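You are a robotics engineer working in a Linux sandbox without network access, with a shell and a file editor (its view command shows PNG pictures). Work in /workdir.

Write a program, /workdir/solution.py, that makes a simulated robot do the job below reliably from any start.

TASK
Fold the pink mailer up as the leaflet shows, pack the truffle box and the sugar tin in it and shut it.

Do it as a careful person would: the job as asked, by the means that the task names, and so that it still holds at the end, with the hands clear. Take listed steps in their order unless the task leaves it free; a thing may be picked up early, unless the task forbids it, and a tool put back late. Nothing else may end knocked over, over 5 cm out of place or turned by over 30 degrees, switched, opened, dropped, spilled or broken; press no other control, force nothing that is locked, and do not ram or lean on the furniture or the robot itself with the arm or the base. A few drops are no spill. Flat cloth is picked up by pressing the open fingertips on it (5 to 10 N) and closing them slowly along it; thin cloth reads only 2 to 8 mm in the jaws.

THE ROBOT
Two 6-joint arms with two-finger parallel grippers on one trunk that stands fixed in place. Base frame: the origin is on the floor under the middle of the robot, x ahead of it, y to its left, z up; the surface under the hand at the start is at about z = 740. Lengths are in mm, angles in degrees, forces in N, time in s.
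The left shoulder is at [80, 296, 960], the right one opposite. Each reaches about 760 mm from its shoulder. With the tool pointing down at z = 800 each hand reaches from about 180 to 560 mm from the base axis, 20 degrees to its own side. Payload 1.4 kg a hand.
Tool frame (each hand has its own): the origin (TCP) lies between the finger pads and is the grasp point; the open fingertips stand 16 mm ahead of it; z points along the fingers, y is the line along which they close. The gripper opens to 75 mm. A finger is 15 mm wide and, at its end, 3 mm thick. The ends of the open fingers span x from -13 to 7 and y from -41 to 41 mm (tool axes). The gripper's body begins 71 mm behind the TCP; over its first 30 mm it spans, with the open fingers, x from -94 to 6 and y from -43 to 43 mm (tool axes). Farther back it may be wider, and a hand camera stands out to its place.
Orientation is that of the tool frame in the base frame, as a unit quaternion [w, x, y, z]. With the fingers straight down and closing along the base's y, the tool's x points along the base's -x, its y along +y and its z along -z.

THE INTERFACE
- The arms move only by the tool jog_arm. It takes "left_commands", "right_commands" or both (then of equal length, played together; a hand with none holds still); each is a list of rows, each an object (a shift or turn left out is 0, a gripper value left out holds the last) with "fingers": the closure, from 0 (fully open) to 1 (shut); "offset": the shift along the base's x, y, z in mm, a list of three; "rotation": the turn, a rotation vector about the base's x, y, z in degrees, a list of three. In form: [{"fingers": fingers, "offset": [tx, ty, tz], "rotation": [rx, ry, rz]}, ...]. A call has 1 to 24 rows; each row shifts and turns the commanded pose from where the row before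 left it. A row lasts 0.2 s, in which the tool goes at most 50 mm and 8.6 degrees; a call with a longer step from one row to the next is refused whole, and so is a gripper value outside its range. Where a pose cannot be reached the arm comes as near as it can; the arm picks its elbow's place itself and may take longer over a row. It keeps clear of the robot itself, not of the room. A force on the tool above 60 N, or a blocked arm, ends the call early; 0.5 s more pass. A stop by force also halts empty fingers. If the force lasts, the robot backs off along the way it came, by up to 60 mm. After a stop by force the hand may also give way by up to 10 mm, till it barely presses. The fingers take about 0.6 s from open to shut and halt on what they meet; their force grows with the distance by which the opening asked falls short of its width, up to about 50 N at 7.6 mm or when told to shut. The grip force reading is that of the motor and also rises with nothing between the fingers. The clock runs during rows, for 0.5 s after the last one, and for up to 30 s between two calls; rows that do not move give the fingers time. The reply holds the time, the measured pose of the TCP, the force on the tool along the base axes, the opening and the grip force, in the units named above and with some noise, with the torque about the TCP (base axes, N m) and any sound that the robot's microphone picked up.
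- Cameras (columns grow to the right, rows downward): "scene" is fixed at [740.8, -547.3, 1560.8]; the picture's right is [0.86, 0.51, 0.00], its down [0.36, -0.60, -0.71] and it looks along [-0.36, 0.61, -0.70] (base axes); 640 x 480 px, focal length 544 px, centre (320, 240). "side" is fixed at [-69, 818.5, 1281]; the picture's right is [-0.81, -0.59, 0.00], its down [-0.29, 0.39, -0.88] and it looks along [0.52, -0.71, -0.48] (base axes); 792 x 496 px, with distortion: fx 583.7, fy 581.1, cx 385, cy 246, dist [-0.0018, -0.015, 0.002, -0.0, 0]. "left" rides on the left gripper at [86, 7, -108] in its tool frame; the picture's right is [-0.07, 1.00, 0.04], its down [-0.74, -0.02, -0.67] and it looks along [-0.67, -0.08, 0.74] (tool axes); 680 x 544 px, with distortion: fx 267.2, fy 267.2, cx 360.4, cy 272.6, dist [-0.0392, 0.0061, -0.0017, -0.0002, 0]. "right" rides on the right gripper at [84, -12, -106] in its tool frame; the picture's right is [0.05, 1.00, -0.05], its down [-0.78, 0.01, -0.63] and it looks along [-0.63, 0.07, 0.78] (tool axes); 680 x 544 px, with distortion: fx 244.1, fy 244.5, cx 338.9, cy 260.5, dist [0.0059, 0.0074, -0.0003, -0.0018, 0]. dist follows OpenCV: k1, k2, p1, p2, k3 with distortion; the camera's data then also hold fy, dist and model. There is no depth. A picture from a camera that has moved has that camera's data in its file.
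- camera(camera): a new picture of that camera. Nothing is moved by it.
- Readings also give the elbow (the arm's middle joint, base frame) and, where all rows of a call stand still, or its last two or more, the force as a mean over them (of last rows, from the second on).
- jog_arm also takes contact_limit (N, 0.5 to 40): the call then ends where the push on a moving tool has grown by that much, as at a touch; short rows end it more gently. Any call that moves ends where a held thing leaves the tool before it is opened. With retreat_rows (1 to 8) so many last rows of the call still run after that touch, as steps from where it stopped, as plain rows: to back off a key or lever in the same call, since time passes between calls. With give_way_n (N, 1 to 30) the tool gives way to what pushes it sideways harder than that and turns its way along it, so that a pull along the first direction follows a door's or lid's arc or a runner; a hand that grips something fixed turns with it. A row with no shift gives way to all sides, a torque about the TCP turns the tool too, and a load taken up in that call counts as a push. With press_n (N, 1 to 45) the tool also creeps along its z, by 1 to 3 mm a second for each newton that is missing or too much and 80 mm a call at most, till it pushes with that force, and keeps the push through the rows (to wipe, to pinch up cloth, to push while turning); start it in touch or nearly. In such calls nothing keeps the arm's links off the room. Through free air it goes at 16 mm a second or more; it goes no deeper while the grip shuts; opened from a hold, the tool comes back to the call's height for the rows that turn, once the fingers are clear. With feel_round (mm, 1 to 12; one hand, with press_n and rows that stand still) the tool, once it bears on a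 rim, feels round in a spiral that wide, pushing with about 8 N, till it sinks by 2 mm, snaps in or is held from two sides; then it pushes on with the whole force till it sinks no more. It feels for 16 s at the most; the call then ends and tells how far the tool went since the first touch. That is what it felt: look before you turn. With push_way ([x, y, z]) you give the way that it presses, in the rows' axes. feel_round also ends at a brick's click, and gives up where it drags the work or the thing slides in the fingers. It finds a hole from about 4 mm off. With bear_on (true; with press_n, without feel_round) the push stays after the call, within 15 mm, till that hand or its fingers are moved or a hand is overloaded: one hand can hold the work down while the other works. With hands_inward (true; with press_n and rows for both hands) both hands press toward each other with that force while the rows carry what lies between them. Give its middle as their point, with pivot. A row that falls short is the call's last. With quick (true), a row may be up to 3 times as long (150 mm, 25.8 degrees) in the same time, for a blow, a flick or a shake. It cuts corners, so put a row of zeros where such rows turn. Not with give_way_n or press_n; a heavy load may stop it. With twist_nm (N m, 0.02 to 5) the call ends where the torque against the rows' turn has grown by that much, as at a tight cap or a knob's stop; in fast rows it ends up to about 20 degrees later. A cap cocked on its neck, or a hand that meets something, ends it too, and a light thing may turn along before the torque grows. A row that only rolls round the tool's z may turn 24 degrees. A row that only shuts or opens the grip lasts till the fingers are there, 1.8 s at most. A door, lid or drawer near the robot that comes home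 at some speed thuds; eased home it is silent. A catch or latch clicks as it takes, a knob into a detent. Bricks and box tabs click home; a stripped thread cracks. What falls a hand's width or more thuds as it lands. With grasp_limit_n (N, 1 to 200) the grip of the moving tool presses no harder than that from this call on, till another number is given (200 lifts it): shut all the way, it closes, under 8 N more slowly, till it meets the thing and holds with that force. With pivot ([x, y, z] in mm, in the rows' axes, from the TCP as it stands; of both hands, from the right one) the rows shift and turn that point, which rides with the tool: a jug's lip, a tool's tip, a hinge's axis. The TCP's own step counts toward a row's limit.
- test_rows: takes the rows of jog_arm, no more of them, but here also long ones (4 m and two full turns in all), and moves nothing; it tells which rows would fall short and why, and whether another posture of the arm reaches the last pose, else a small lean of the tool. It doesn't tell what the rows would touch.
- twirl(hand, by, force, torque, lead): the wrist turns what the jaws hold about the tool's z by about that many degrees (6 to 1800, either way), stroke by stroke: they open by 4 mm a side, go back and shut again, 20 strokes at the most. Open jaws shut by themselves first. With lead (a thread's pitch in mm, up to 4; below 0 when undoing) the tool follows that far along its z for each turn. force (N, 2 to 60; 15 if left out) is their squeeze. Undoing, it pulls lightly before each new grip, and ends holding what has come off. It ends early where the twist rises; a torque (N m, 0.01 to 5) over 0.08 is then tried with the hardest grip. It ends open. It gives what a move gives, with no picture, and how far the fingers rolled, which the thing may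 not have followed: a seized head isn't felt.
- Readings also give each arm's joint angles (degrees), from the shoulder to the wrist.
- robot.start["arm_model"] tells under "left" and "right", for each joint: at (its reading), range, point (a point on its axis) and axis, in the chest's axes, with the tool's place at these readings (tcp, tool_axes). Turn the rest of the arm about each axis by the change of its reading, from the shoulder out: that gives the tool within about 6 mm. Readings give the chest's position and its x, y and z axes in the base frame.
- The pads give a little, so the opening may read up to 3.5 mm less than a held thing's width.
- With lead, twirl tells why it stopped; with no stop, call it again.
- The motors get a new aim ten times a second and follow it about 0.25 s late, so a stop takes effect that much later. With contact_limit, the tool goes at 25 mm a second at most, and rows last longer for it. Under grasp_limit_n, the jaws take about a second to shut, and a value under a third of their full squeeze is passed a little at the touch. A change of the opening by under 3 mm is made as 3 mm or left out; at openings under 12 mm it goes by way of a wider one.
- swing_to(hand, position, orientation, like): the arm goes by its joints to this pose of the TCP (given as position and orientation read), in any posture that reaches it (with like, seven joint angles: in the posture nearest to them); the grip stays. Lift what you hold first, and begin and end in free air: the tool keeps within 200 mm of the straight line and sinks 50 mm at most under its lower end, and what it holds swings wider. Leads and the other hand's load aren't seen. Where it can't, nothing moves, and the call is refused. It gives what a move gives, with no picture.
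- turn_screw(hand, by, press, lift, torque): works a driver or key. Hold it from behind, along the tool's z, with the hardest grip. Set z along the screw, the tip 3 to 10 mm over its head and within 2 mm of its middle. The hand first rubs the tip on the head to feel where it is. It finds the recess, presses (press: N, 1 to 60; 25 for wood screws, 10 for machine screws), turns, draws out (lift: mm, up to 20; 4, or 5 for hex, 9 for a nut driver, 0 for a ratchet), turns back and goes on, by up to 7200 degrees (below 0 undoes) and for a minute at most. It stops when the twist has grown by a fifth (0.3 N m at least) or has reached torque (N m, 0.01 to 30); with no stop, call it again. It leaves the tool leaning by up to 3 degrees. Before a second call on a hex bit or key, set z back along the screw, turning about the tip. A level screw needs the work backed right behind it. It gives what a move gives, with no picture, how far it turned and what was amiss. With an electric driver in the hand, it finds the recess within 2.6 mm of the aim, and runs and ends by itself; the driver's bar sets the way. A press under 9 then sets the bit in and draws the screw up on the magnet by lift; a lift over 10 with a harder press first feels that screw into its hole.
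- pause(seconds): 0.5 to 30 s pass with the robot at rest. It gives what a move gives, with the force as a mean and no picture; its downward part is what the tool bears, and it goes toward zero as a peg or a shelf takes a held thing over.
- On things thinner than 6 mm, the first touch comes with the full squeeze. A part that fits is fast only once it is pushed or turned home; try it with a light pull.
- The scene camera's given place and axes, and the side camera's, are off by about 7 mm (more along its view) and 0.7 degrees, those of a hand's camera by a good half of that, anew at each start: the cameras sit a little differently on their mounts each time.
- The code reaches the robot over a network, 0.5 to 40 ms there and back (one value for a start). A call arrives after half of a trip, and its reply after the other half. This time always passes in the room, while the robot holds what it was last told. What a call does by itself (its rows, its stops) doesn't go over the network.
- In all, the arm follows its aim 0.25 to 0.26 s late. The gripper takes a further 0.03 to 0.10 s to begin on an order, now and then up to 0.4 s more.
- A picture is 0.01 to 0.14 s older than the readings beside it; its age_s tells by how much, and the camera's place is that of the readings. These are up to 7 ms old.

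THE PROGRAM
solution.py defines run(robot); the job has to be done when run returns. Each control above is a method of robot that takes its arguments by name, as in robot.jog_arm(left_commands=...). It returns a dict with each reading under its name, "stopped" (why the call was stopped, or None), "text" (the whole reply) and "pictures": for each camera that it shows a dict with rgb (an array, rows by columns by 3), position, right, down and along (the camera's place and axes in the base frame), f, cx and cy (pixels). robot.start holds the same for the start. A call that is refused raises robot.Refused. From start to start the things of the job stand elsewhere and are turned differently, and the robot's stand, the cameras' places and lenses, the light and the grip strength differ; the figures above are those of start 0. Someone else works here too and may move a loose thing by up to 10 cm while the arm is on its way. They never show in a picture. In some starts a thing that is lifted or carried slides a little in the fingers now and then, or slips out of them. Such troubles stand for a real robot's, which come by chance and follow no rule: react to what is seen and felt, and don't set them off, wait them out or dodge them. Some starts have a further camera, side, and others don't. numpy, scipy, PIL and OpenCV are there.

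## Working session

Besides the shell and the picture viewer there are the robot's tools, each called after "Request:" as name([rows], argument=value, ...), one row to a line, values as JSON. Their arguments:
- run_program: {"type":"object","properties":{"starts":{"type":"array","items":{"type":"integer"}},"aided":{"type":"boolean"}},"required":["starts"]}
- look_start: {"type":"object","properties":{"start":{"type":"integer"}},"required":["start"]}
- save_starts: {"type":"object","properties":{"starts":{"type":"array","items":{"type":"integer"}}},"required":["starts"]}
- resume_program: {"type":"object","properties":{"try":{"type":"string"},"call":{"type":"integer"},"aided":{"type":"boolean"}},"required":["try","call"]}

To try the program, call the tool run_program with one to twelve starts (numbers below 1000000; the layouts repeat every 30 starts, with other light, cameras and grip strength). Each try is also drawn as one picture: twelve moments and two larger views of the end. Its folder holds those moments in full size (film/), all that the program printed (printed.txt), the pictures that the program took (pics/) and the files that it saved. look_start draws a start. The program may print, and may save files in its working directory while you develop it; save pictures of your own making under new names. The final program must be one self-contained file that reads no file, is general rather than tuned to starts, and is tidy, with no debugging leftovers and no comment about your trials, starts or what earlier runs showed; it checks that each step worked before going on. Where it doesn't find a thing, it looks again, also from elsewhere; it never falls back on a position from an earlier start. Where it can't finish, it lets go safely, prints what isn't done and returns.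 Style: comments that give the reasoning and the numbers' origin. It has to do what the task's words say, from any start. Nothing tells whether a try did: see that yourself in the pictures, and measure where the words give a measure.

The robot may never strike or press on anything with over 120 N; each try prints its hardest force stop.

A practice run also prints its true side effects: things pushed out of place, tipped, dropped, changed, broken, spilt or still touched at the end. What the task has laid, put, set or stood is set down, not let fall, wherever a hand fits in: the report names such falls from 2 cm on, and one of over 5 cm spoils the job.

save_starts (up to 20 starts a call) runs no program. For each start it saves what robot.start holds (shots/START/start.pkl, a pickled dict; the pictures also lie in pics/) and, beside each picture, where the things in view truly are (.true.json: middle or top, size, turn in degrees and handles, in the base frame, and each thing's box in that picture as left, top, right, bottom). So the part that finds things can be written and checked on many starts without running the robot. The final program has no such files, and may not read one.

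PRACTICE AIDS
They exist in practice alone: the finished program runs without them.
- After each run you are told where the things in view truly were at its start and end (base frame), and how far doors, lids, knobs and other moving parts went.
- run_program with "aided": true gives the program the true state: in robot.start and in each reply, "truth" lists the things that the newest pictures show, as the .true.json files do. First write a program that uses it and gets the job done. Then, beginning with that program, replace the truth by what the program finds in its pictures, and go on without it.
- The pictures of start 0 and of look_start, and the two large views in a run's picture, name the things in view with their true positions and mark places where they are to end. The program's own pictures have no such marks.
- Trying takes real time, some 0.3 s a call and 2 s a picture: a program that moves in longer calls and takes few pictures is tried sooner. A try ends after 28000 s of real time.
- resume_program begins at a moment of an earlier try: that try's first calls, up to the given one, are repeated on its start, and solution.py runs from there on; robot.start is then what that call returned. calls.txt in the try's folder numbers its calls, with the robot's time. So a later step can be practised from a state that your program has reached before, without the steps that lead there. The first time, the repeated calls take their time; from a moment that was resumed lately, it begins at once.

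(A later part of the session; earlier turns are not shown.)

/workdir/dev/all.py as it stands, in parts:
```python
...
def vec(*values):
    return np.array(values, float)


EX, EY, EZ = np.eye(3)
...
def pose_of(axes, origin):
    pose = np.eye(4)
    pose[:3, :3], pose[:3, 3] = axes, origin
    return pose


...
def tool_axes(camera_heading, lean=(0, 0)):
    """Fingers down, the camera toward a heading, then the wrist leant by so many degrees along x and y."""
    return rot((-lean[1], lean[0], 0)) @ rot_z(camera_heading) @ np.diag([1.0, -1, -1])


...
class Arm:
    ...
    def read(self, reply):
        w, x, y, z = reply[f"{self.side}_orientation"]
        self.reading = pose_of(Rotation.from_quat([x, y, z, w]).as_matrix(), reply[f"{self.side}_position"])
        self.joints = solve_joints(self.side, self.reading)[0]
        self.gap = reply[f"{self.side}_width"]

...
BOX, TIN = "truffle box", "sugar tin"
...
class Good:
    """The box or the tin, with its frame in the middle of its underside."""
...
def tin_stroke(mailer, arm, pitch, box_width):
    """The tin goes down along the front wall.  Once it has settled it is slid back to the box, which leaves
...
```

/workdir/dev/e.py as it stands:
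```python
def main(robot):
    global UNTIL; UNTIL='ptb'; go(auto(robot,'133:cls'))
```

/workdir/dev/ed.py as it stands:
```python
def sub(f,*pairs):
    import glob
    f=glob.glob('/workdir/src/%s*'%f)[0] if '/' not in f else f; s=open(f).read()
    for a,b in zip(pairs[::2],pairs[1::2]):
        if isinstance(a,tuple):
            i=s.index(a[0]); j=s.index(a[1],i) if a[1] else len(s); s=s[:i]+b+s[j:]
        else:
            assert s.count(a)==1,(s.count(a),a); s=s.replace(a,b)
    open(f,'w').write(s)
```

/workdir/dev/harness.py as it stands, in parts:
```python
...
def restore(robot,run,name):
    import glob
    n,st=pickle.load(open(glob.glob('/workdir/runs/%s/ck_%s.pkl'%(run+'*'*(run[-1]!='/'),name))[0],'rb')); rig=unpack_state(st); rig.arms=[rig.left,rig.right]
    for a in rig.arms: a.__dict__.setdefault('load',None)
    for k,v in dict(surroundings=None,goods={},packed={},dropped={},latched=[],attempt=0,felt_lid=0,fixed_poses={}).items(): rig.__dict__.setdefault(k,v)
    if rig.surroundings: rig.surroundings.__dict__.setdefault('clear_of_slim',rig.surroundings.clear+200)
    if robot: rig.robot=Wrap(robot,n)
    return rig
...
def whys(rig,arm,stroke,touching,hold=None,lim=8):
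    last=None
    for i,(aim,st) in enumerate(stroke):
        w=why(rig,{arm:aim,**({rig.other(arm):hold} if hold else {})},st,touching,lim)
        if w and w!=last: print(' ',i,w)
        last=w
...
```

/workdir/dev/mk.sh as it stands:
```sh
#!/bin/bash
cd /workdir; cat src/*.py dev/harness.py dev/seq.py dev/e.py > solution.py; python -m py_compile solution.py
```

Request:
resume_program(try="133_start16", call=399, aided=true)

```text
start 16: the program ran to its end; ended at 834 s after 35 calls; force stops 0; side effects: none; picture: runs/141_start16/film.png
truly, at the start (base frame, mm): pink mailer middle [348.0, 171.0, 742.0], turned -50.0 degrees; truffle box middle [251.0, 486.0, 751.0], turned -108.0 degrees; pink mailer inside top [351.0, 174.0, 743.0], turned -50.0 degrees; sugar tin middle [471.0, -263.0, 750.0], turned 155.0 degrees; pink mailer left outer wall middle [267.0, 269.0, 742.0], turned to -0.0 degrees (shut 90.0, open 0.0); pink mailer left wall top middle [243.0, 297.0, 742.0], turned to -0.0 degrees (shut 90.0, open 0.0); pink mailer left back ear middle [343.0, 319.0, 742.0], turned to 0.0 degrees (shut 90.0, open 0.0); battery middle [426.0, -392.0, 755.0], turned -30.0 degrees; pink mailer left inner wall middle [220.0, 325.0, 742.0], turned to -0.0 degrees (shut 90.0, open 0.0); pink mailer left front ear middle [204.0, 202.0, 742.0], turned to -0.0 degrees (shut 90.0, open 0.0); battery middle [446.0, -356.0, 755.0], turned -30.0 degrees; battery rest middle [436.0, -374.0, 748.0], turned -30.0 degrees; pink mailer back wall middle [419.0, 231.0, 742.0], turned to -0.0 degrees (shut 90.0, open 0.0); pink mailer front wall middle [278.0, 112.0, 742.0], turned to 0.0 degrees (shut 90.0, open 0.0); pink mailer left lid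 wing middle [420.0, 372.0, 742.0], turned to 0.0 degrees (shut 90.0, open 0.0); pink mailer lid middle [489.0, 289.0, 742.0], turned to -0.0 degrees (shut 90.0, open 0.0)
truly, at the end (base frame, mm): pink mailer middle [419.0, -1.0, 742.0], turned -90.0 degrees; truffle box middle [454.0, 1.0, 754.0], turned 90.0 degrees; pink mailer inside top [423.0, -1.0, 743.0], turned -90.0 degrees; sugar tin middle [354.0, -317.0, 750.0], turned 125.0 degrees; pink mailer right wall top middle [419.0, -91.0, 809.0], turned to 90.7 degrees (shut 90.0, open 0.0); pink mailer right front ear middle [386.0, -91.0, 774.0], turned to 89.5 degrees (shut 90.0, open 0.0); pink mailer right outer wall middle [419.0, -94.0, 776.0], turned to 89.6 degrees (shut 90.0, open 0.0); pink mailer right inner wall middle [419.0, -87.0, 776.0], turned to 88.7 degrees (shut 90.0, open 0.0); pink mailer right lid wing middle [479.0, -108.0, 867.0], turned to 1.0 degrees (shut 90.0, open 0.0); pink mailer lid middle [480.0, -1.0, 866.0], turned to -0.0 degrees (shut 90.0, open 0.0); pink mailer front wall middle [360.0, -1.0, 775.0], turned to 89.3 degrees (shut 90.0, open 0.0); pink mailer right back ear middle [452.0, -91.0, 774.0], turned to 89.5 degrees (shut 90.0, open 0.0); pink mailer left wall top middle [420.0, 89.0, 809.0], turned to 93.4 degrees (shut 90.0, open 0.0); pink mailer back wall middle [479.0, -1.0, 776.0], turned to 89.4 degrees (shut 90.0, open 0.0); pink mailer left inner wall middle [420.0, 86.0, 776.0], turned to 85.9 degrees (shut 90.0, open 0.0); pink mailer left front ear middle [387.0, 89.0, 774.0], turned to 89.5 degrees (shut 90.0, open 0.0)
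truly, parts that move: pink mailer left outer wall turns from 90 (shut) to 0 (open) degrees: -0 at the start, -2 to 90.6 on the way, 89.6 at the end; pink mailer left wall top turns from 90 (shut) to 0 (open) degrees: -0 at the start, -0 to 94.8 on the way, 93.4 at the end; pink mailer left back ear turns from 90 (shut) to 0 (open) degrees: 0 at the start, 0 to 166.3 on the way, 89.5 at the end; pink mailer left inner wall turns from 90 (shut) to 0 (open) degrees: -0 at the start, -0 to 127.6 on the way, 85.9 at the end; pink mailer left front ear turns from 90 (shut) to 0 (open) degrees: -0 at the start, -77.2 to 148.7 on the way, 89.5 at the end; pink mailer back wall turns from 90 (shut) to 0 (open) degrees: -0 at the start, -0.2 to 89.4 on the way, 89.4 at the end; pink mailer front wall turns from 90 (shut) to 0 (open) degrees: 0 at the start, 0 to 160.9 on the way, 89.3 at the end; pink mailer left lid wing turns from 90 (shut) to 0 (open) degrees: 0 at the start, 0 to 0.4 on the way, 0.4 at the end
```

```bash
cd /workdir; cut -c1-150 runs/$(ls runs | tail -1)/log.txt | head -30
```

```text
== pack the truffle box 0
truffle box [248.9 487.6 750.3] None None
 room -8 pick_up
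TROUBLE the hands find no room run do_job act pack pick_up choose
truffle box [269.3 436.3 750.2] [266.9 437.2 750.3] [99.1 43.4 20.8]
 #412 l [-437.7 -153.7 12. ] err [1. -0.6 1. ] push [-0.5 0.3 -2. ] w 66.7
width 44.2
load [1.2 -0.9 10.5] [1.2 0. 10.5] 0.028
 room 2 set_up
 ('7', '2 l fw f(-4,-48); 4 r rwt f(5,14); 5 r riw f(5,14)') [88. -22.] [-8.2 0. -5.7]
#420 look lr [418.5 -1.9] -90.1
 #421 near r [89.1 -21.2 77.4] err [1.1 0.8 0.2] push [-0.6 0.2 -0.3] w 43.7
 #422 hold r [88.6 -23.1 69.3] err [1.7 -0.3 -0.7] push [-0.7 0.4 -3.4] w 43.7
 #423 hold r [85.8 -21.6 72.3] err [-1.1 1.2 2.3] push [-0.4 1.2 -19.1] w 43.7
load [1.2 -0. 10.5] [-0.8 -1. 12.1] 0.009746677466700082
 #425 l [-2. 14.7 16.1] err [-2. -3.3 -2.3] push [0.5 0.5 -1.8] w 44.2
 #426 TRUE [419, -1, 742] -90 fw=89 bw=89 lfe=90 lbe=90 low=90 lwt=94 liw=86 rbe=90 row=90 rwt=91 riw=89 rlw=1
 #428 TRUE [419, -1, 742] -90 fw=89 bw=89 lfe=90 lbe=90 low=90 lwt=94 liw=86 rbe=90 row=90 rwt=91 riw=89 rlw=1
 #429 l [1.6 11.8 14.6] err [1.6 3.5 4.6] push [0.4 2.1 -1.7] w 0.0
#433 look lr [419.1 -3.6] -90.3
 #434 TRUE [419, -1, 742] -90 fw=89 bw=89 lfe=90 lwt=93 liw=86 rfe=90 rbe=90 row=90 rwt=91 riw=89 rlw=1
```

```bash
cd /workdir/dev; cat > t1.py <<'E'
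exec(open('use.py').read())
for r,mid in (('133_start62',(-4.1,0,10.3)),('124_start68',(-1.4,-.3,11.2)),('124_start68',(6,0,14)),('124_start68',(-8,0,8))):
    rig=restore(None,r+'/','ptb'); arm=rig.right; size=rig.goods[TIN].size
    R=tool_axes(0,(22,0)).T
    arm.load=Good(TIN,size,pose_of(R,vec(*mid)-R@(size[2]/2*EZ))); rig.goods={}
    print(r,mid,rig.mailer.middle,rig.packed[BOX].size)
    for pitch in (22,25,19,28,16):
        print(' pitch',pitch); whys(rig,arm,tin_stroke(rig.mailer,arm,pitch,rig.packed[BOX].size[1]),[],lim=0)
E
python t1.py
```

```text
133_start62 (-4.1, 0, 10.3) [427.6 -11.9 744. ] [97.9 42.9 20.5]
 pitch 22
  3 -14 r fw f(-4,-48)
  4 -10 r fw f(-4,-48)
 pitch 25
  3 -19 r fw f(-4,-48)
  4 -15 r fw f(-4,-48)
 pitch 19
  3 -8 r fw f(-4,-48)
  4 -4 r fw f(-4,-48)
 pitch 28
  3 -25 r fw f(-4,-48)
  4 -21 r fw f(-4,-48)
  6 -2 r fw h(-6,-68)
 pitch 16
  3 -2 r fw f(-4,-48)
  6 -0 r tf link-1
124_start68 (-1.4, -0.3, 11.2) [426.   -1.8 751.5] [102.6  44.9  21.5]
 pitch 22
  3 -11 r fw f(-4,-48)
  4 -7 r fw f(-4,-48)
 pitch 25
  3 -17 r fw f(-4,-48)
  4 -13 r fw f(-4,-48)
 pitch 19
  3 -5 r fw f(-4,-48)
  4 -1 r fw f(-4,-48)
 pitch 28
  3 -22 r fw f(-4,-48)
  4 -18 r fw f(-4,-48)
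 pitch 16
124_start68 (6, 0, 14) [426.   -1.8 751.5] [102.6  44.9  21.5]
 pitch 22
 pitch 25
  3 -4 r fw f(-4,-48)
  4 -0 r fw f(-4,-48)
 pitch 19
 pitch 28
  3 -10 r fw f(-4,-48)
  4 -7 r fw f(-4,-48)
 pitch 16
  6 -7 r l f(-82,-58); -6 r tf link-1
124_start68 (-8, 0, 8) [426.   -1.8 751.5] [102.6  44.9  21.5]
 pitch 22
  3 -21 r fw f(-4,-48)
  4 -17 r fw f(-4,-48)
  6 -0 r fw h(-6,-68)
 pitch 25
  2 -1 r fw f(0,-23)
  3 -24 r fw f(-4,-48)
  4 -22 r fw f(-4,-48)
  6 -4 r fw h(-6,-68)
 pitch 19
  3 -15 r fw f(-4,-48)
  4 -11 r fw f(-4,-48)
 pitch 28
  2 -5 r fw f(0,-23)
  3 -22 r fw f(-2,-38)
  4 -23 r fw f(-4,-48)
  6 -7 r fw h(-6,-68)
 pitch 16
  3 -10 r fw f(-4,-48)
  4 -6 r fw f(-4,-48)
```

```bash
cd /workdir/dev; cat > p.py <<'E'
from ed import sub
sub('j1','for pitch in (22, 25, 19)]','for pitch in (22, 25, 19, 16, 13)]')
E
python p.py; cp -r ../src ../src_141; cat ../src/i_flaps.py
```

```text
# ------------------------------------------------------------------------------------------------
# Folding the tray.  The card keeps only a good half of any bend, somewhat more if it is held for some
# seconds.  So a flap that is to stand upright by itself has to be folded nearly flat first.
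# ------------------------------------------------------------------------------------------------

HAND_OVER = 46  # the back wall's angle when it goes from one hand to the other


def crease_torque(mailer, name, angle):
    """About what it takes (N mm) to bend a crease to this angle, as felt by the arm.  A crease is springy
    up to where it was bent before, a fresh one for 8 degrees, and it softens as it is bent farther."""
    rest = max(mailer.angles[name], 0)
    strength = PANEL[name].crease_length * np.interp(angle, (45, 110), (1.8, 1.0)) * (0.6 if "inner" in name else 1)
    return strength * np.clip((angle - rest) / ((30 if "inner" in name else 8) + 0.85 * rest), 0, 1)


def side_angles(side, outer, top, inner):
    return {f"{side} outer wall": outer, f"{side} wall top": top, f"{side} inner wall": inner}


def hook(mailer, arm, panel, tilt, pitch, way_round=1, gap=36):
    """Jaws that open across a crease on the table.  The aim's point is the tip of the outer finger's inner face."""
    homeward = way_round * panel.axis * np.sign(mailer.way(*panel.axis) @ (arm_root(arm.side) - mailer.middle))
    axes = mailer.axes @ tool_axes(heading(homeward), tilt * panel.away + pitch * homeward)
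    at = vec(2 + min(pitch, 4.5), math.copysign(gap / 2, axes[:, 1] @ mailer.way(*panel.away)), 16)
    return Aim(mailer.middle, axes, gap, at)


def scoop_stroke(mailer, arm, name, last, across, pitch, push):
    """A fingertip pushes on the cut edge of a flat flap and lifts it by friction."""
    panel, stages = PANEL[name], []
    spot, finger = panel.spot(panel.length, across), hook(mailer, arm, panel, 6, pitch)
    for angle in np.r_[0:10:2.5, steps(10, last, 5)]:
        state = mailer.folded({name: angle})
        force = state.way(*(crease_torque(mailer, name, angle) / panel.length * EZ - push * panel.away), on=name)
        stages.append((finger.but(point=state.point(*spot, on=name), force=force), state))
    # The flap follows the finger back, instead of snapping.
    behind, rest = mailer.way(*panel.away), mailer.folded({name: last / 2})
    back = [(aim.but(force=0.3 * aim.force), state) for aim, state in stages[::-2] if state.angles[name] > 0.6 * last]
    return [(stages[0][0].slack(8 * behind + 30 * EZ), mailer), *stages, *back,
            (finger.but(point=rest.point(*spot, on=name) + 10 * behind + 30 * EZ), rest)]


def fold_stroke(mailer, arm, name, last, across, pitch, tilt):
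    """A finger gets behind the edge of a flap that stands off the table, and folds it over."""
    panel, stages = PANEL[name], []
    for angle in steps(mailer.angles[name], last, 8):
        state, finger = mailer.folded({name: angle}), hook(mailer, arm, panel, np.interp(angle, (40, 90), (tilt, 12)), pitch)
        depth = min(0.27, 0.6 * sin(min(angle, 90))) * panel.length
        normal = state.way(*EZ, on=name)
        # At first the flap's edge bears on the finger's face, later the fingertip on the flap's face.
        inward, push = (finger.axes[:, 2], finger.axes[:, 1]) if angle < 78 else (-state.way(*panel.away, on=name), normal)
        force = push / (push @ normal) * crease_torque(mailer, name, angle) / (panel.length - 8)
        stages.append((finger.but(point=state.point(*panel.spot(panel.length, across), on=name) + depth * inward,
                                  force=force), state))
    # The flap follows the finger back, instead of snapping up.
    back = [(aim.slack(), state) for aim, state in stages[::-2] if state.angles[name] > 0.6 * last]
    behind = stages[0][0].slack(mailer.way(*panel.away) * 10)
    return [(behind.but(30 * EZ), mailer), (behind, mailer), *stages, *back, (back[-1][0].but(35 * EZ), back[-1][1])]


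def holds_for(name):
    return partial(floor_holds, rows=(85, 40, 20)) if PANEL[name].parent == "back wall" else floor_holds


def scoop(rig, arm, name, last, acrosses, seconds):
    """Lifts a flat flap off the table.  That takes up to 3 N, so with a friction of 0.6 a push of 5 N.  From
    about 10 N on the soft fingertip rides up over the edge.  A further attempt tries another push."""
    push = (6.8, 8.4, 5.6, 10, 7.5)[rig.attempt % 5]
    plans = (partial(scoop_stroke, arm=arm, name=name, last=last, across=across, pitch=pitch, push=push)
             for pitch in (8, 0, 16, 24) for across in acrosses)
    start, at_edge, *aims = set_up(rig, arm, plans, [name], holds_for(name))
    highest = int(np.argmax([aim.point[2] for aim in aims[:-1]]))
    behind = rig.mailer.way(*PANEL[name].away)
    # The fingertip sticks to the table, so it may only just touch it on its way to the edge.
    outside = at_edge.slack(5 * behind)
    work(rig, arm, start, outside.but(6 * EZ), outside.but(-1.5 * EZ), speed=12)
    floor = np.clip((arm.point - outside.point)[2] - 1.5, -4, 0) * EZ
    work(rig, arm, at_edge.but(floor, force=at_edge.force - 2.5 * EZ), speed=4, rest=2)
    show(rig, arm)
    found = floor + behind * np.clip((arm.point - at_edge.point) @ behind, -5, 1)
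    drive(rig, arm, [aim.but(found) for aim in aims[:highest + 1]], 1, 1.5, speed=12)
    rig.robot.pause(seconds=seconds)
    work(rig, arm, *aims[highest + 1:], speed=20)
    finish_stroke(rig, arm, {name: 0.47 * last})


def fold_over(rig, arm, name, last, acrosses, seconds):
    """Folds a flap that stands off the table to the angle `last`, and keeps it there for a while."""
    plans = (partial(fold_stroke, arm=arm, name=name, last=last, across=across, pitch=pitch, tilt=tilt)
             for tilt in (12, 2) for pitch in (20, 35, 5) for across in acrosses[::-1])
    aims = set_up(rig, arm, plans, [name], holds_for(name))
    deepest = max(k for k, aim in enumerate(aims) if aim.force.any())
    work(rig, arm, *aims[:deepest + 1], speed=12)
    # Beyond 135 degrees the front wall's ears meet the sides, and each degree takes about a newton more.
    # The push slants as far as the table's friction allows, or the fingertip would slide toward the crease.
    down = rig.mailer.way(*-EZ - 0.12 * PANEL[name].away)
    while (missing := last - rig.mailer.angle_to(name, arm.point)) > 1 and arm.aim.force[2] > -34:
        rig.move(arm, arm.aim.but(force=arm.aim.force + np.clip(missing, 2, 7) * down))
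    rig.robot.pause(seconds=seconds)
    show(rig, arm); truth(rig, arm.side)
    work(rig, arm, *aims[deepest + 1:], speed=20)
    finish_stroke(rig, arm, {name: 0.6 * last} | {panel.name: -15 for panel in PANELS if panel.parent == name})


def crease_front_wall(rig, arm):
    """This bends both front ears backward alike, and the nearer one is the better seen."""
    fold_over(rig, arm, "front wall", 152, [x * arm.sign for x in (26, 50)], 6)
    rig.mailer = rig.mailer.bent(f"{rig.other(arm).side} front ear", rig.mailer.angles[f"{arm.side} front ear"])


def lift_back_ear(rig, arm):
    scoop(rig, arm, f"{arm.side} back ear", 50, [85], 1)


def crease_back_ear(rig, arm):
    fold_over(rig, arm, f"{arm.side} back ear", 148, [85], 5)


def crease_side(rig, arm):
    scoop(rig, arm, f"{arm.side} inner wall", 66, [0, -15], 6)


def raise_stroke(mailer, side, last, steep, lean, slant):
    """Takes the inner wall by its faces and pulls the outer wall up by it, till the hand leans inward by `lean`.
    A `steep` hand stays above the things on the table; the shutting jaws bring the wall up to its slope."""
    outer, top, name = side_angles(side, 0, 0, 0)
    panel, fold = PANEL[name], mailer.angles[name]
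    z, x = -panel.away * cos(slant) + EY * sin(slant), -EY * cos(slant) - panel.away * sin(slant)

    def stage(angle, gap, off=0, aside=0, pull=0):
        below = angle + mailer.angles[top]
        state = mailer.folded({outer: angle, name: np.clip(fold, steep - below, 90 + lean - below)})
        point = state.point(*panel.spot(42, 0) + (HALF_CARD - aside) * EZ - off * z, on=name)
        force = state.way(0, 0, pull * crease_torque(mailer, outer, angle) / (INNER_X - OUTER_X), on=outer)
        return Aim(point, state.frame(name)[:3, :3] @ np.c_[x, np.cross(z, x), z], gap, force=force), state

    first, rest = mailer.angles[outer], 0.58 * last
    aside = max(panel.length * sin(steep - first - mailer.bend(name)) - 27, 0)
    return [stage(first, 70, 45, aside), stage(first, 70, 0, aside),
            *(stage(angle, 0, pull=1) for angle in steps(first, last, 6)),
            *(stage(angle, 0) for angle in steps(last - 8, rest, 8)), stage(rest, 36), stage(rest, 36), stage(rest, 36, 45)]


def raise_side(rig, arm):
    walls = list(side_angles(arm.side, 0, 0, 0))
    plans = (partial(raise_stroke, side=arm.side, last=88, steep=steep, lean=lean, slant=slant)
             for steep in (55, 68) for lean in (25, 15, 5) for slant in (10, 32))
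    start, astride, *aims = set_up(rig, arm, plans, walls)
    highest = max(k for k, aim in enumerate(aims) if aim.force.any())
    rig.move(arm, start, astride, speed=15)
    rig.move(arm, aims[0], rest=3)
    drive(rig, arm, aims[:highest + 1], 3, 3)
    rig.robot.pause(seconds=6)
    work(rig, arm, *aims[highest + 1:])
    finish_stroke(rig, arm, {walls[0]: 49, walls[2]: rig.mailer.bend(walls[2])})


def turn_stroke(mailer, name, last, slant):
    """Takes an upright ear by its faces from above and turns it round its crease.  A pure twist does not
    tip the wall that it hangs on.  The wrist slants away from the crease."""
    panel = PANEL[name]
    z, x = EY * cos(slant) - panel.away * sin(slant), -panel.away * cos(slant) - EY * sin(slant)

    def stage(angle, gap, off=0):
        state = mailer.folded({name: angle, panel.parent: min(mailer.angles[panel.parent], 92 if angle > 20 else 180)})
        axes = state.folded({name: max(angle, 0)}).frame(name)[:3, :3] @ np.c_[x, np.cross(z, x), z]
        return Aim(state.point(*panel.spot(40, -100) + HALF_CARD * EZ, on=name) - off * axes[:, 2], axes, gap), state

    # The wrist cannot turn much more than 150 degrees, so a flap that is bent backward is first pushed straight.
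    first, rest = mailer.angles[name], 0.6 * last
    return [stage(first, 56, 50), stage(first, 56), stage(max(first, 0), 56),
            *(stage(angle, 0) for angle in np.r_[steps(max(first, 0), last, 7.5), steps(last, rest, 7.5)]),
            stage(rest, 24), stage(rest, 24), stage(rest, 24, 50)]


def crease_front_ear(rig, arm):
    name = f"{arm.side} front ear"
    plans = (partial(turn_stroke, name=name, last=150, slant=slant) for slant in (15, 22, 8, 0, 30))
    start, astride, straight, *aims = set_up(rig, arm, plans, [name], partial(floor_holds, columns=(70, 130)), [name])
    deepest = int(np.argmax([norm(rotvec_of(aim.axes @ start.axes.T)) for aim in aims]))
    rig.move(arm, start, astride, straight, speed=15)
    rig.move(arm, aims[0], rest=3)
    work(rig, arm, *aims[:deepest + 1])
    rig.robot.pause(seconds=6)
    show(rig, arm); truth(rig, arm.side)
    work(rig, arm, *aims[deepest + 1:])
    finish_stroke(rig, arm, {"front wall": min(rig.mailer.angles["front wall"], 92), name: 88})


def ear_grip(mailer, side, spot, lean, gap, off=0):
    """A stage with the jaws on a back ear, while the hand leans toward the front."""
    ear, axes = f"{side} back ear", mailer.axes @ tool_axes(-90, (0, -lean))
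    point = mailer.point(*PANEL[ear].spot(*spot) + HALF_CARD * EZ, on=ear)
    return Aim(point - off * axes[:, 2], axes, gap, PAD), mailer


def pulling(stage, y, torque):
    """The stage with the force that gives this torque about the crease at `y`."""
    aim, state = stage
    lever = np.cross(state.way(1, 0, 0), aim.point - state.point(0, y, 0))
    return aim.but(force=lever / (lever @ lever) * torque), state


def tip_stroke(mailer, side, slant):
    """Tips the whole blank up by a back ear, round the front wall's crease.  Its weight adds 100 N mm."""
    crease = mailer.point(0, -WALL_Y, 0)

    def stage(angle, gap, off=0, pull=0):
        tipped = Mailer(motion(np.r_[0, 0, 0, mailer.way(angle, 0, 0)], crease) @ mailer.pose, mailer.angles | {"front wall": angle})
        return pulling(ear_grip(tipped, side, (41, 102), slant, gap, off), -WALL_Y, pull * (crease_torque(mailer, "front wall", angle) + 100))

    return [stage(0, 36, 45), stage(0, 36), *(stage(angle, 0, pull=1) for angle in steps(0, 40, 4)),
            *(stage(angle, 0) for angle in (30, 20, 10, 0)), stage(0, 30), stage(0, 30), stage(0, 30, 45)]


def lift_front_wall(rig, arm):
    """This crease is too long and stiff for a fingertip's friction.  So the wall is held down, and the rest lifted."""
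    plans = (partial(tip_stroke, side=arm.side, slant=slant) for slant in (0, 8, 16, 24))
    start, astride, *aims = set_up(rig, arm, plans, [f"{arm.side} back ear"],
                                   partial(floor_holds, rows=(-92,), columns=(20, 45, 0, 60), gaps=(20,)))
    rig.move(arm, start, astride, speed=15)
    rig.move(arm, astride.but(gap=0), rest=3)
    drive(rig, arm, aims[:-7], 2, 2)
    rig.robot.pause(seconds=3)
    show(rig, arm); truth(rig, "scene")
    work(rig, arm, *aims[-7:-5])
    let_go(rig, rig.other(arm))
    rig.move(arm, *aims[-5:], speed=15)
    rig.mailer = rig.mailer.folded({"front wall": 18})
    look(rig, *rig.arms, creases=["front wall"])


def pull_stroke(mailer, side, slant):
    """Turns the back wall half way up by an ear.  The grip's twist lifts the lid's weight and a little more.
    From farther back on the ear the camera would strike the front wall."""
    ear, first = f"{side} back ear", max(mailer.angles["back wall"], 0)
    grip = partial(ear_grip, side=side, spot=(41, 84))

    def stage(angle):
        state = mailer.folded({"back wall": angle, ear: np.interp(angle, (first, first + 20), (mailer.angles[ear], 90))})
        return pulling(grip(state, lean=slant + angle - first, gap=0), WALL_Y, 0.7 * crease_torque(mailer, "back wall", angle))

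    return [grip(mailer, lean=slant, gap=36, off=45), grip(mailer, lean=slant, gap=36),
            *map(stage, steps(first, max(HAND_OVER, first + 4), 5))]


def take_over_stroke(mailer, side, slant):
    """High on the ear, so that the fingers will clear the front ear."""
    grip = partial(ear_grip, side=side, spot=(35, 106), lean=slant)
    return [grip(mailer, gap=36, off=45), grip(mailer, gap=36), grip(mailer.folded({f"{side} back ear": 90}), gap=0)]


def hold_back_wall(rig, arm, angle):
    """Turns the back wall to this angle by the ear in the jaws.  The hand then acts like a weight of 7 N that hangs
    over the base, which keeps the wall up and the tray flat without any push along the table."""
    mailer, holds = rig.mailer, []
    for stage in steps(mailer.angles["back wall"], angle, 4):
        pose = motion(np.r_[0, 0, 0, mailer.way(stage - mailer.angles["back wall"], 0, 0)], mailer.point(0, WALL_Y, 0)) @ arm.aim.pose
        point = mailer.point(EAR_X / 2 * arm.sign, WALL_Y - np.interp(stage, (HAND_OVER, 88), (52, 38)), 45)
        holds.append(Aim(point, pose[:3, :3], 0, place(inverse(pose), point), -7 * EZ))
    rig.move(arm, *holds, speed=8)
    rig.mailer = mailer.folded({"back wall": angle, f"{arm.side} back ear": 90})
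    free = holds[-1].slack().but(gap=30)
    arm.way_out = [free.but(gap=0), free, free, free.but(-50 * free.axes[:, 2])]
    show(rig, arm); truth(rig, "scene")


def raise_back_wall(rig, arm):
    """No hand can turn with the wall all the way, so the other one turns it half way and then hands it over.
    Leaves this hand holding it."""
    helper = rig.other(arm)
    plans = (partial(pull_stroke, side=helper.side, slant=slant) for slant in (0, 3, 6, 10, 14))
    start, astride, *aims = set_up(rig, helper, plans, [f"{helper.side} back ear"], partial(floor_holds, columns=(0, 20, 33, 39, 45)))
    rig.move(helper, start, astride, speed=15)
    rig.move(helper, aims[0], rest=3)
    work(rig, helper, *aims, speed=10)
    show(rig, helper); truth(rig, "scene")
    rig.mailer = rig.mailer.folded({"back wall": max(HAND_OVER, rig.mailer.angles["back wall"] + 4)})
    hold_back_wall(rig, helper, rig.mailer.angles["back wall"])
    let_go(rig, arm)
    plans = (partial(take_over_stroke, side=arm.side, slant=slant) for slant in (2, 6, -2, 10))
    start, astride, grip = set_up(rig, arm, plans, [f"{arm.side} back ear"], creases=["back wall"])
    rig.move(arm, start, astride, speed=15)
    rig.move(arm, grip, rest=3)
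    hold_back_wall(rig, arm, rig.mailer.angles["back wall"])
    let_go(rig, helper)
    rig.park(helper)
    # At 90 degrees the ear would stand on the base, and the wings be in the side walls' way.
    hold_back_wall(rig, arm, 88)


def plumb_stroke(mailer, side, lean):
    """Takes the front wall between the jaws for a moment, which leaves it at 88 degrees.  The side's top
    only fits if it stands between 86 (else the ear is too high) and 90."""
    sign, state = SIDES[side], mailer.folded({"front wall": 88})
    axes = mailer.axes @ tool_axes(90 - 90 * sign, (lean * sign, -2))
    grip = Aim(state.point(55 * sign, -114, 0, on="front wall"), axes, 0, PAD)
    return [(grip.but(-40 * axes[:, 2], gap=36), mailer), (grip.but(gap=36), mailer), (grip, state)]


def plumb_walls(rig, arm):
    plans = [partial(plumb_stroke, side=arm.side, lean=lean) for lean in (10, 16, 22, 30)]
    # With the lid off the table there may be room for the tray at a better place.  It takes both hands to
    # bring it there: led by the ear alone, it would swing like a trailer.
    if not is_at(rig, goal := work_place(rig), 2):
        lead(rig, arm, set_up(rig, arm, plans, ["front wall"]), goal)
    start, astride, grip = set_up(rig, arm, plans, ["front wall"], creases=["back wall"])
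    debug("back wall", rig.mailer.angles["back wall"]); truth(rig, "scene")
    for _ in range(3):
        if abs(rig.mailer.angles["back wall"] - 87.5) < 2:
            break
        hold_back_wall(rig, rig.other(arm), 88)
        look(rig, arm, creases=["back wall"])
        debug("back wall", rig.mailer.angles["back wall"]); truth(rig, "scene")
    rig.move(arm, start, astride, grip, speed=15, rest=2)
    rig.move(arm, astride, astride, start)
    rig.mailer = rig.mailer.folded({"front wall": min(rig.mailer.angles["front wall"], 88)})


def roll_stroke(mailer, side, across, slant):
    """One finger pushes a side up till it leans on the front and back walls, and wipes it over the ears.
    With the other finger behind the outer wall the hand then rolls the inner wall down."""
    walls = list(side_angles(side, 0, 0, 0))
    sign, first, panel = SIDES[side], vec(*(mailer.angles[wall] for wall in walls)), PANEL[walls[2]]

    def stage(angles, off=(0, 0)):
        state, fold = mailer.folded(side_angles(side, *angles)), angles[1] + angles[2]
        # Far from the creases the push would fold them before the outer wall is up.
        radius, lean = np.interp(fold, (50, 130, 160), (22, 38, 52)), np.interp(sum(angles), (80, 190, 255), (35, 28, 0))
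        late = np.clip((fold - 70) / 70, 0, 1)
        point = state.point(*panel.spot(radius + off[0], across + (6 - across) * late) - off[1] * EZ, on=panel.name)
        behind = OUTER_X + HALF_CARD + np.interp(fold, (80, 100, 130), (25, 0, 2))
        gap = min(OPEN, (behind - sign * place(inverse(mailer.pose), point)[0]) / cos(lean)) if fold > 75 else OPEN
        push = np.interp(angles[1] - first[1], (0, 12), (0, 125)) / (radius + 5) * np.interp(fold, (110, 140), (1, 0))
        force = state.way(*push * (EZ + 0.4 * panel.away), on=panel.name) - 2 * late * EZ
        axes = mailer.axes @ rot_y(sign * lean) @ tool_axes(-90, (0, -slant - (40 - slant) * late))
        return Aim(point, axes, gap, (6, sign * gap / 2, 16), force), state

    corners = [*np.maximum.accumulate([first, (90, first[1] + 6, first[2] + 12), (90, 16, 66), (90, 16, 130)]), (90, 55, 125)]
    return [stage(first, (70, 18)), stage(first, (0, 18)), stage(first),
            *(stage(angles) for leg in zip(corners, corners[1:]) for angles in steps(*leg, 8)[1:])]


def roll_side(rig, arm):
    plans = (partial(roll_stroke, side=arm.side, across=across, slant=slant) for across in (20, 14) for slant in (42, 45))
    aims = set_up(rig, arm, plans, side_panels(arm.side), wall_holds, [f"{arm.side} outer wall"])
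    work(rig, arm, *aims, aims[-1].but(gap=0, at=aims[-1].at * vec(1, 0, 1) + arm.sign * ROLLED_WALL / 2 * EY), speed=16, rest=2)
    show(rig, arm); truth(rig, arm.side)
    rig.mailer = rig.mailer.folded(side_angles(arm.side, 90, 90, 90))


def palm_press(rig, arm, force, cant):
    """The palm presses on the rolled wall.  Shut jaws would take the load off it, so they are ajar and canted:
    a push that acts farther in makes the inner fingertip, 60 mm lower, hold the inner wall with the force
    `cant`.  Some forward push keeps the commanded hand away from the robot's body."""
    grip = wall_grip(rig.mailer, arm.side, 14, lean=-4)
    point = rig.mailer.point((87 - 60 * cant / force) * arm.sign, -38, WALL_HEIGHT)
    options = (Aim(point, grip.axes, grip.gap, place(inverse(grip.pose), point),
                   force * rig.mailer.way(-0.3 * share * arm.sign, share, -1)) for share in steps(0.1, 0.3, 0.02))
    return choose(options, lambda aim: [arm.shape_at(aim)[2]], enough=2)


def latch_side(rig, arm):
    """The roll leaves the wall's top steep and the tabs short of their slots.  It takes some 40 N on the top
    to make both click home."""
    if arm.gap > 14:  # The top has folded first, and the tabs stand on the base.  It must be free to rise.
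        rig.move(arm, arm.aim.but(gap=34), wall_grip(rig.mailer, arm.side, 34, 7), speed=8)
        rig.move(arm, wall_grip(rig.mailer, arm.side, 0, 7), rest=4)
        show(rig, arm); truth(rig, arm.side)
    if not 5 < arm.gap < 15:
        raise Trouble(f"the {arm.side} wall has not rolled in")
    heard, astride = rig.clicks, wall_grip(rig.mailer, arm.side, 14)
    rig.move(arm, astride.but(6 * EZ), astride.but(force=-8 * EZ), speed=5, rest=1)
    for force, cant in ((44, 13), (48, 17), (48, 10), (50, 22), (50, 14)):
        rig.move(arm, wall_grip(rig.mailer, arm.side, 0).but(force=-8 * EZ), rest=2)
        truth(rig, arm.side)
        rig.move(arm, palm_press(rig, arm, 10, 10), rest=2)
        rig.move(arm, palm_press(rig, arm, force, cant), speed=15, rest=6)
        show(rig, arm); truth(rig, arm.side)
        if rig.clicks < heard + 2:
            rig.move(arm, *(palm_press(rig, arm, force, less) for less in np.linspace(cant, 0, 23)))
            show(rig, arm); truth(rig, arm.side)
        rig.move(arm, astride.but(force=-8 * EZ))
        if rig.clicks >= heard + 2:
            break
    free = wall_grip(rig.mailer, arm.side, 0).but(gap=44)
    rig.move(arm, astride, free, free.but(10 * EZ), free.but(70 * EZ - 30 * free.axes[:, 2]))
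    if rig.clicks < heard + 2:
        raise Trouble(f"the tabs of the {arm.side} wall did not click")
    rig.latched.append(arm.side)


def astride_stroke(mailer, side):
    grip = wall_grip(mailer, side, 44, 8)
    return [(grip.but(70 * EZ - 30 * grip.axes[:, 2]), mailer), (grip, mailer)]


def close_side(rig, arm):
    """Until one side is closed, the other hand has to keep the back wall up."""
    holder = rig.other(arm)
    if rig.mailer.bend(f"{arm.side} inner wall") > 155:
        holds = wall_holds if rig.latched else floor_holds
        rig.move(arm, *set_up(rig, arm, [partial(astride_stroke, side=arm.side)], side_panels(arm.side), holds))
    else:
        if not rig.latched:
            raise_back_wall(rig, holder)
            plumb_walls(rig, arm)
        roll_side(rig, arm)
    latch_side(rig, arm)
    if holder.side in rig.latched:  # Now that the walls are square, the first side's top can be pressed level.
        rig.move(holder, palm_press(rig, holder, 12, 4), palm_press(rig, holder, 30, 4), speed=15, rest=4)
    rig.mailer = rig.mailer.folded(dict.fromkeys(["front wall", "back wall", *side_panels(arm.side)], 90))
    finish_stroke(rig, arm, {"lid": 0})
```

```bash
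cd /workdir/dev; echo 'def main(robot): go(Rig(Wrap(robot)))' > e.py; ./mk.sh
```

```text
(no output)
```

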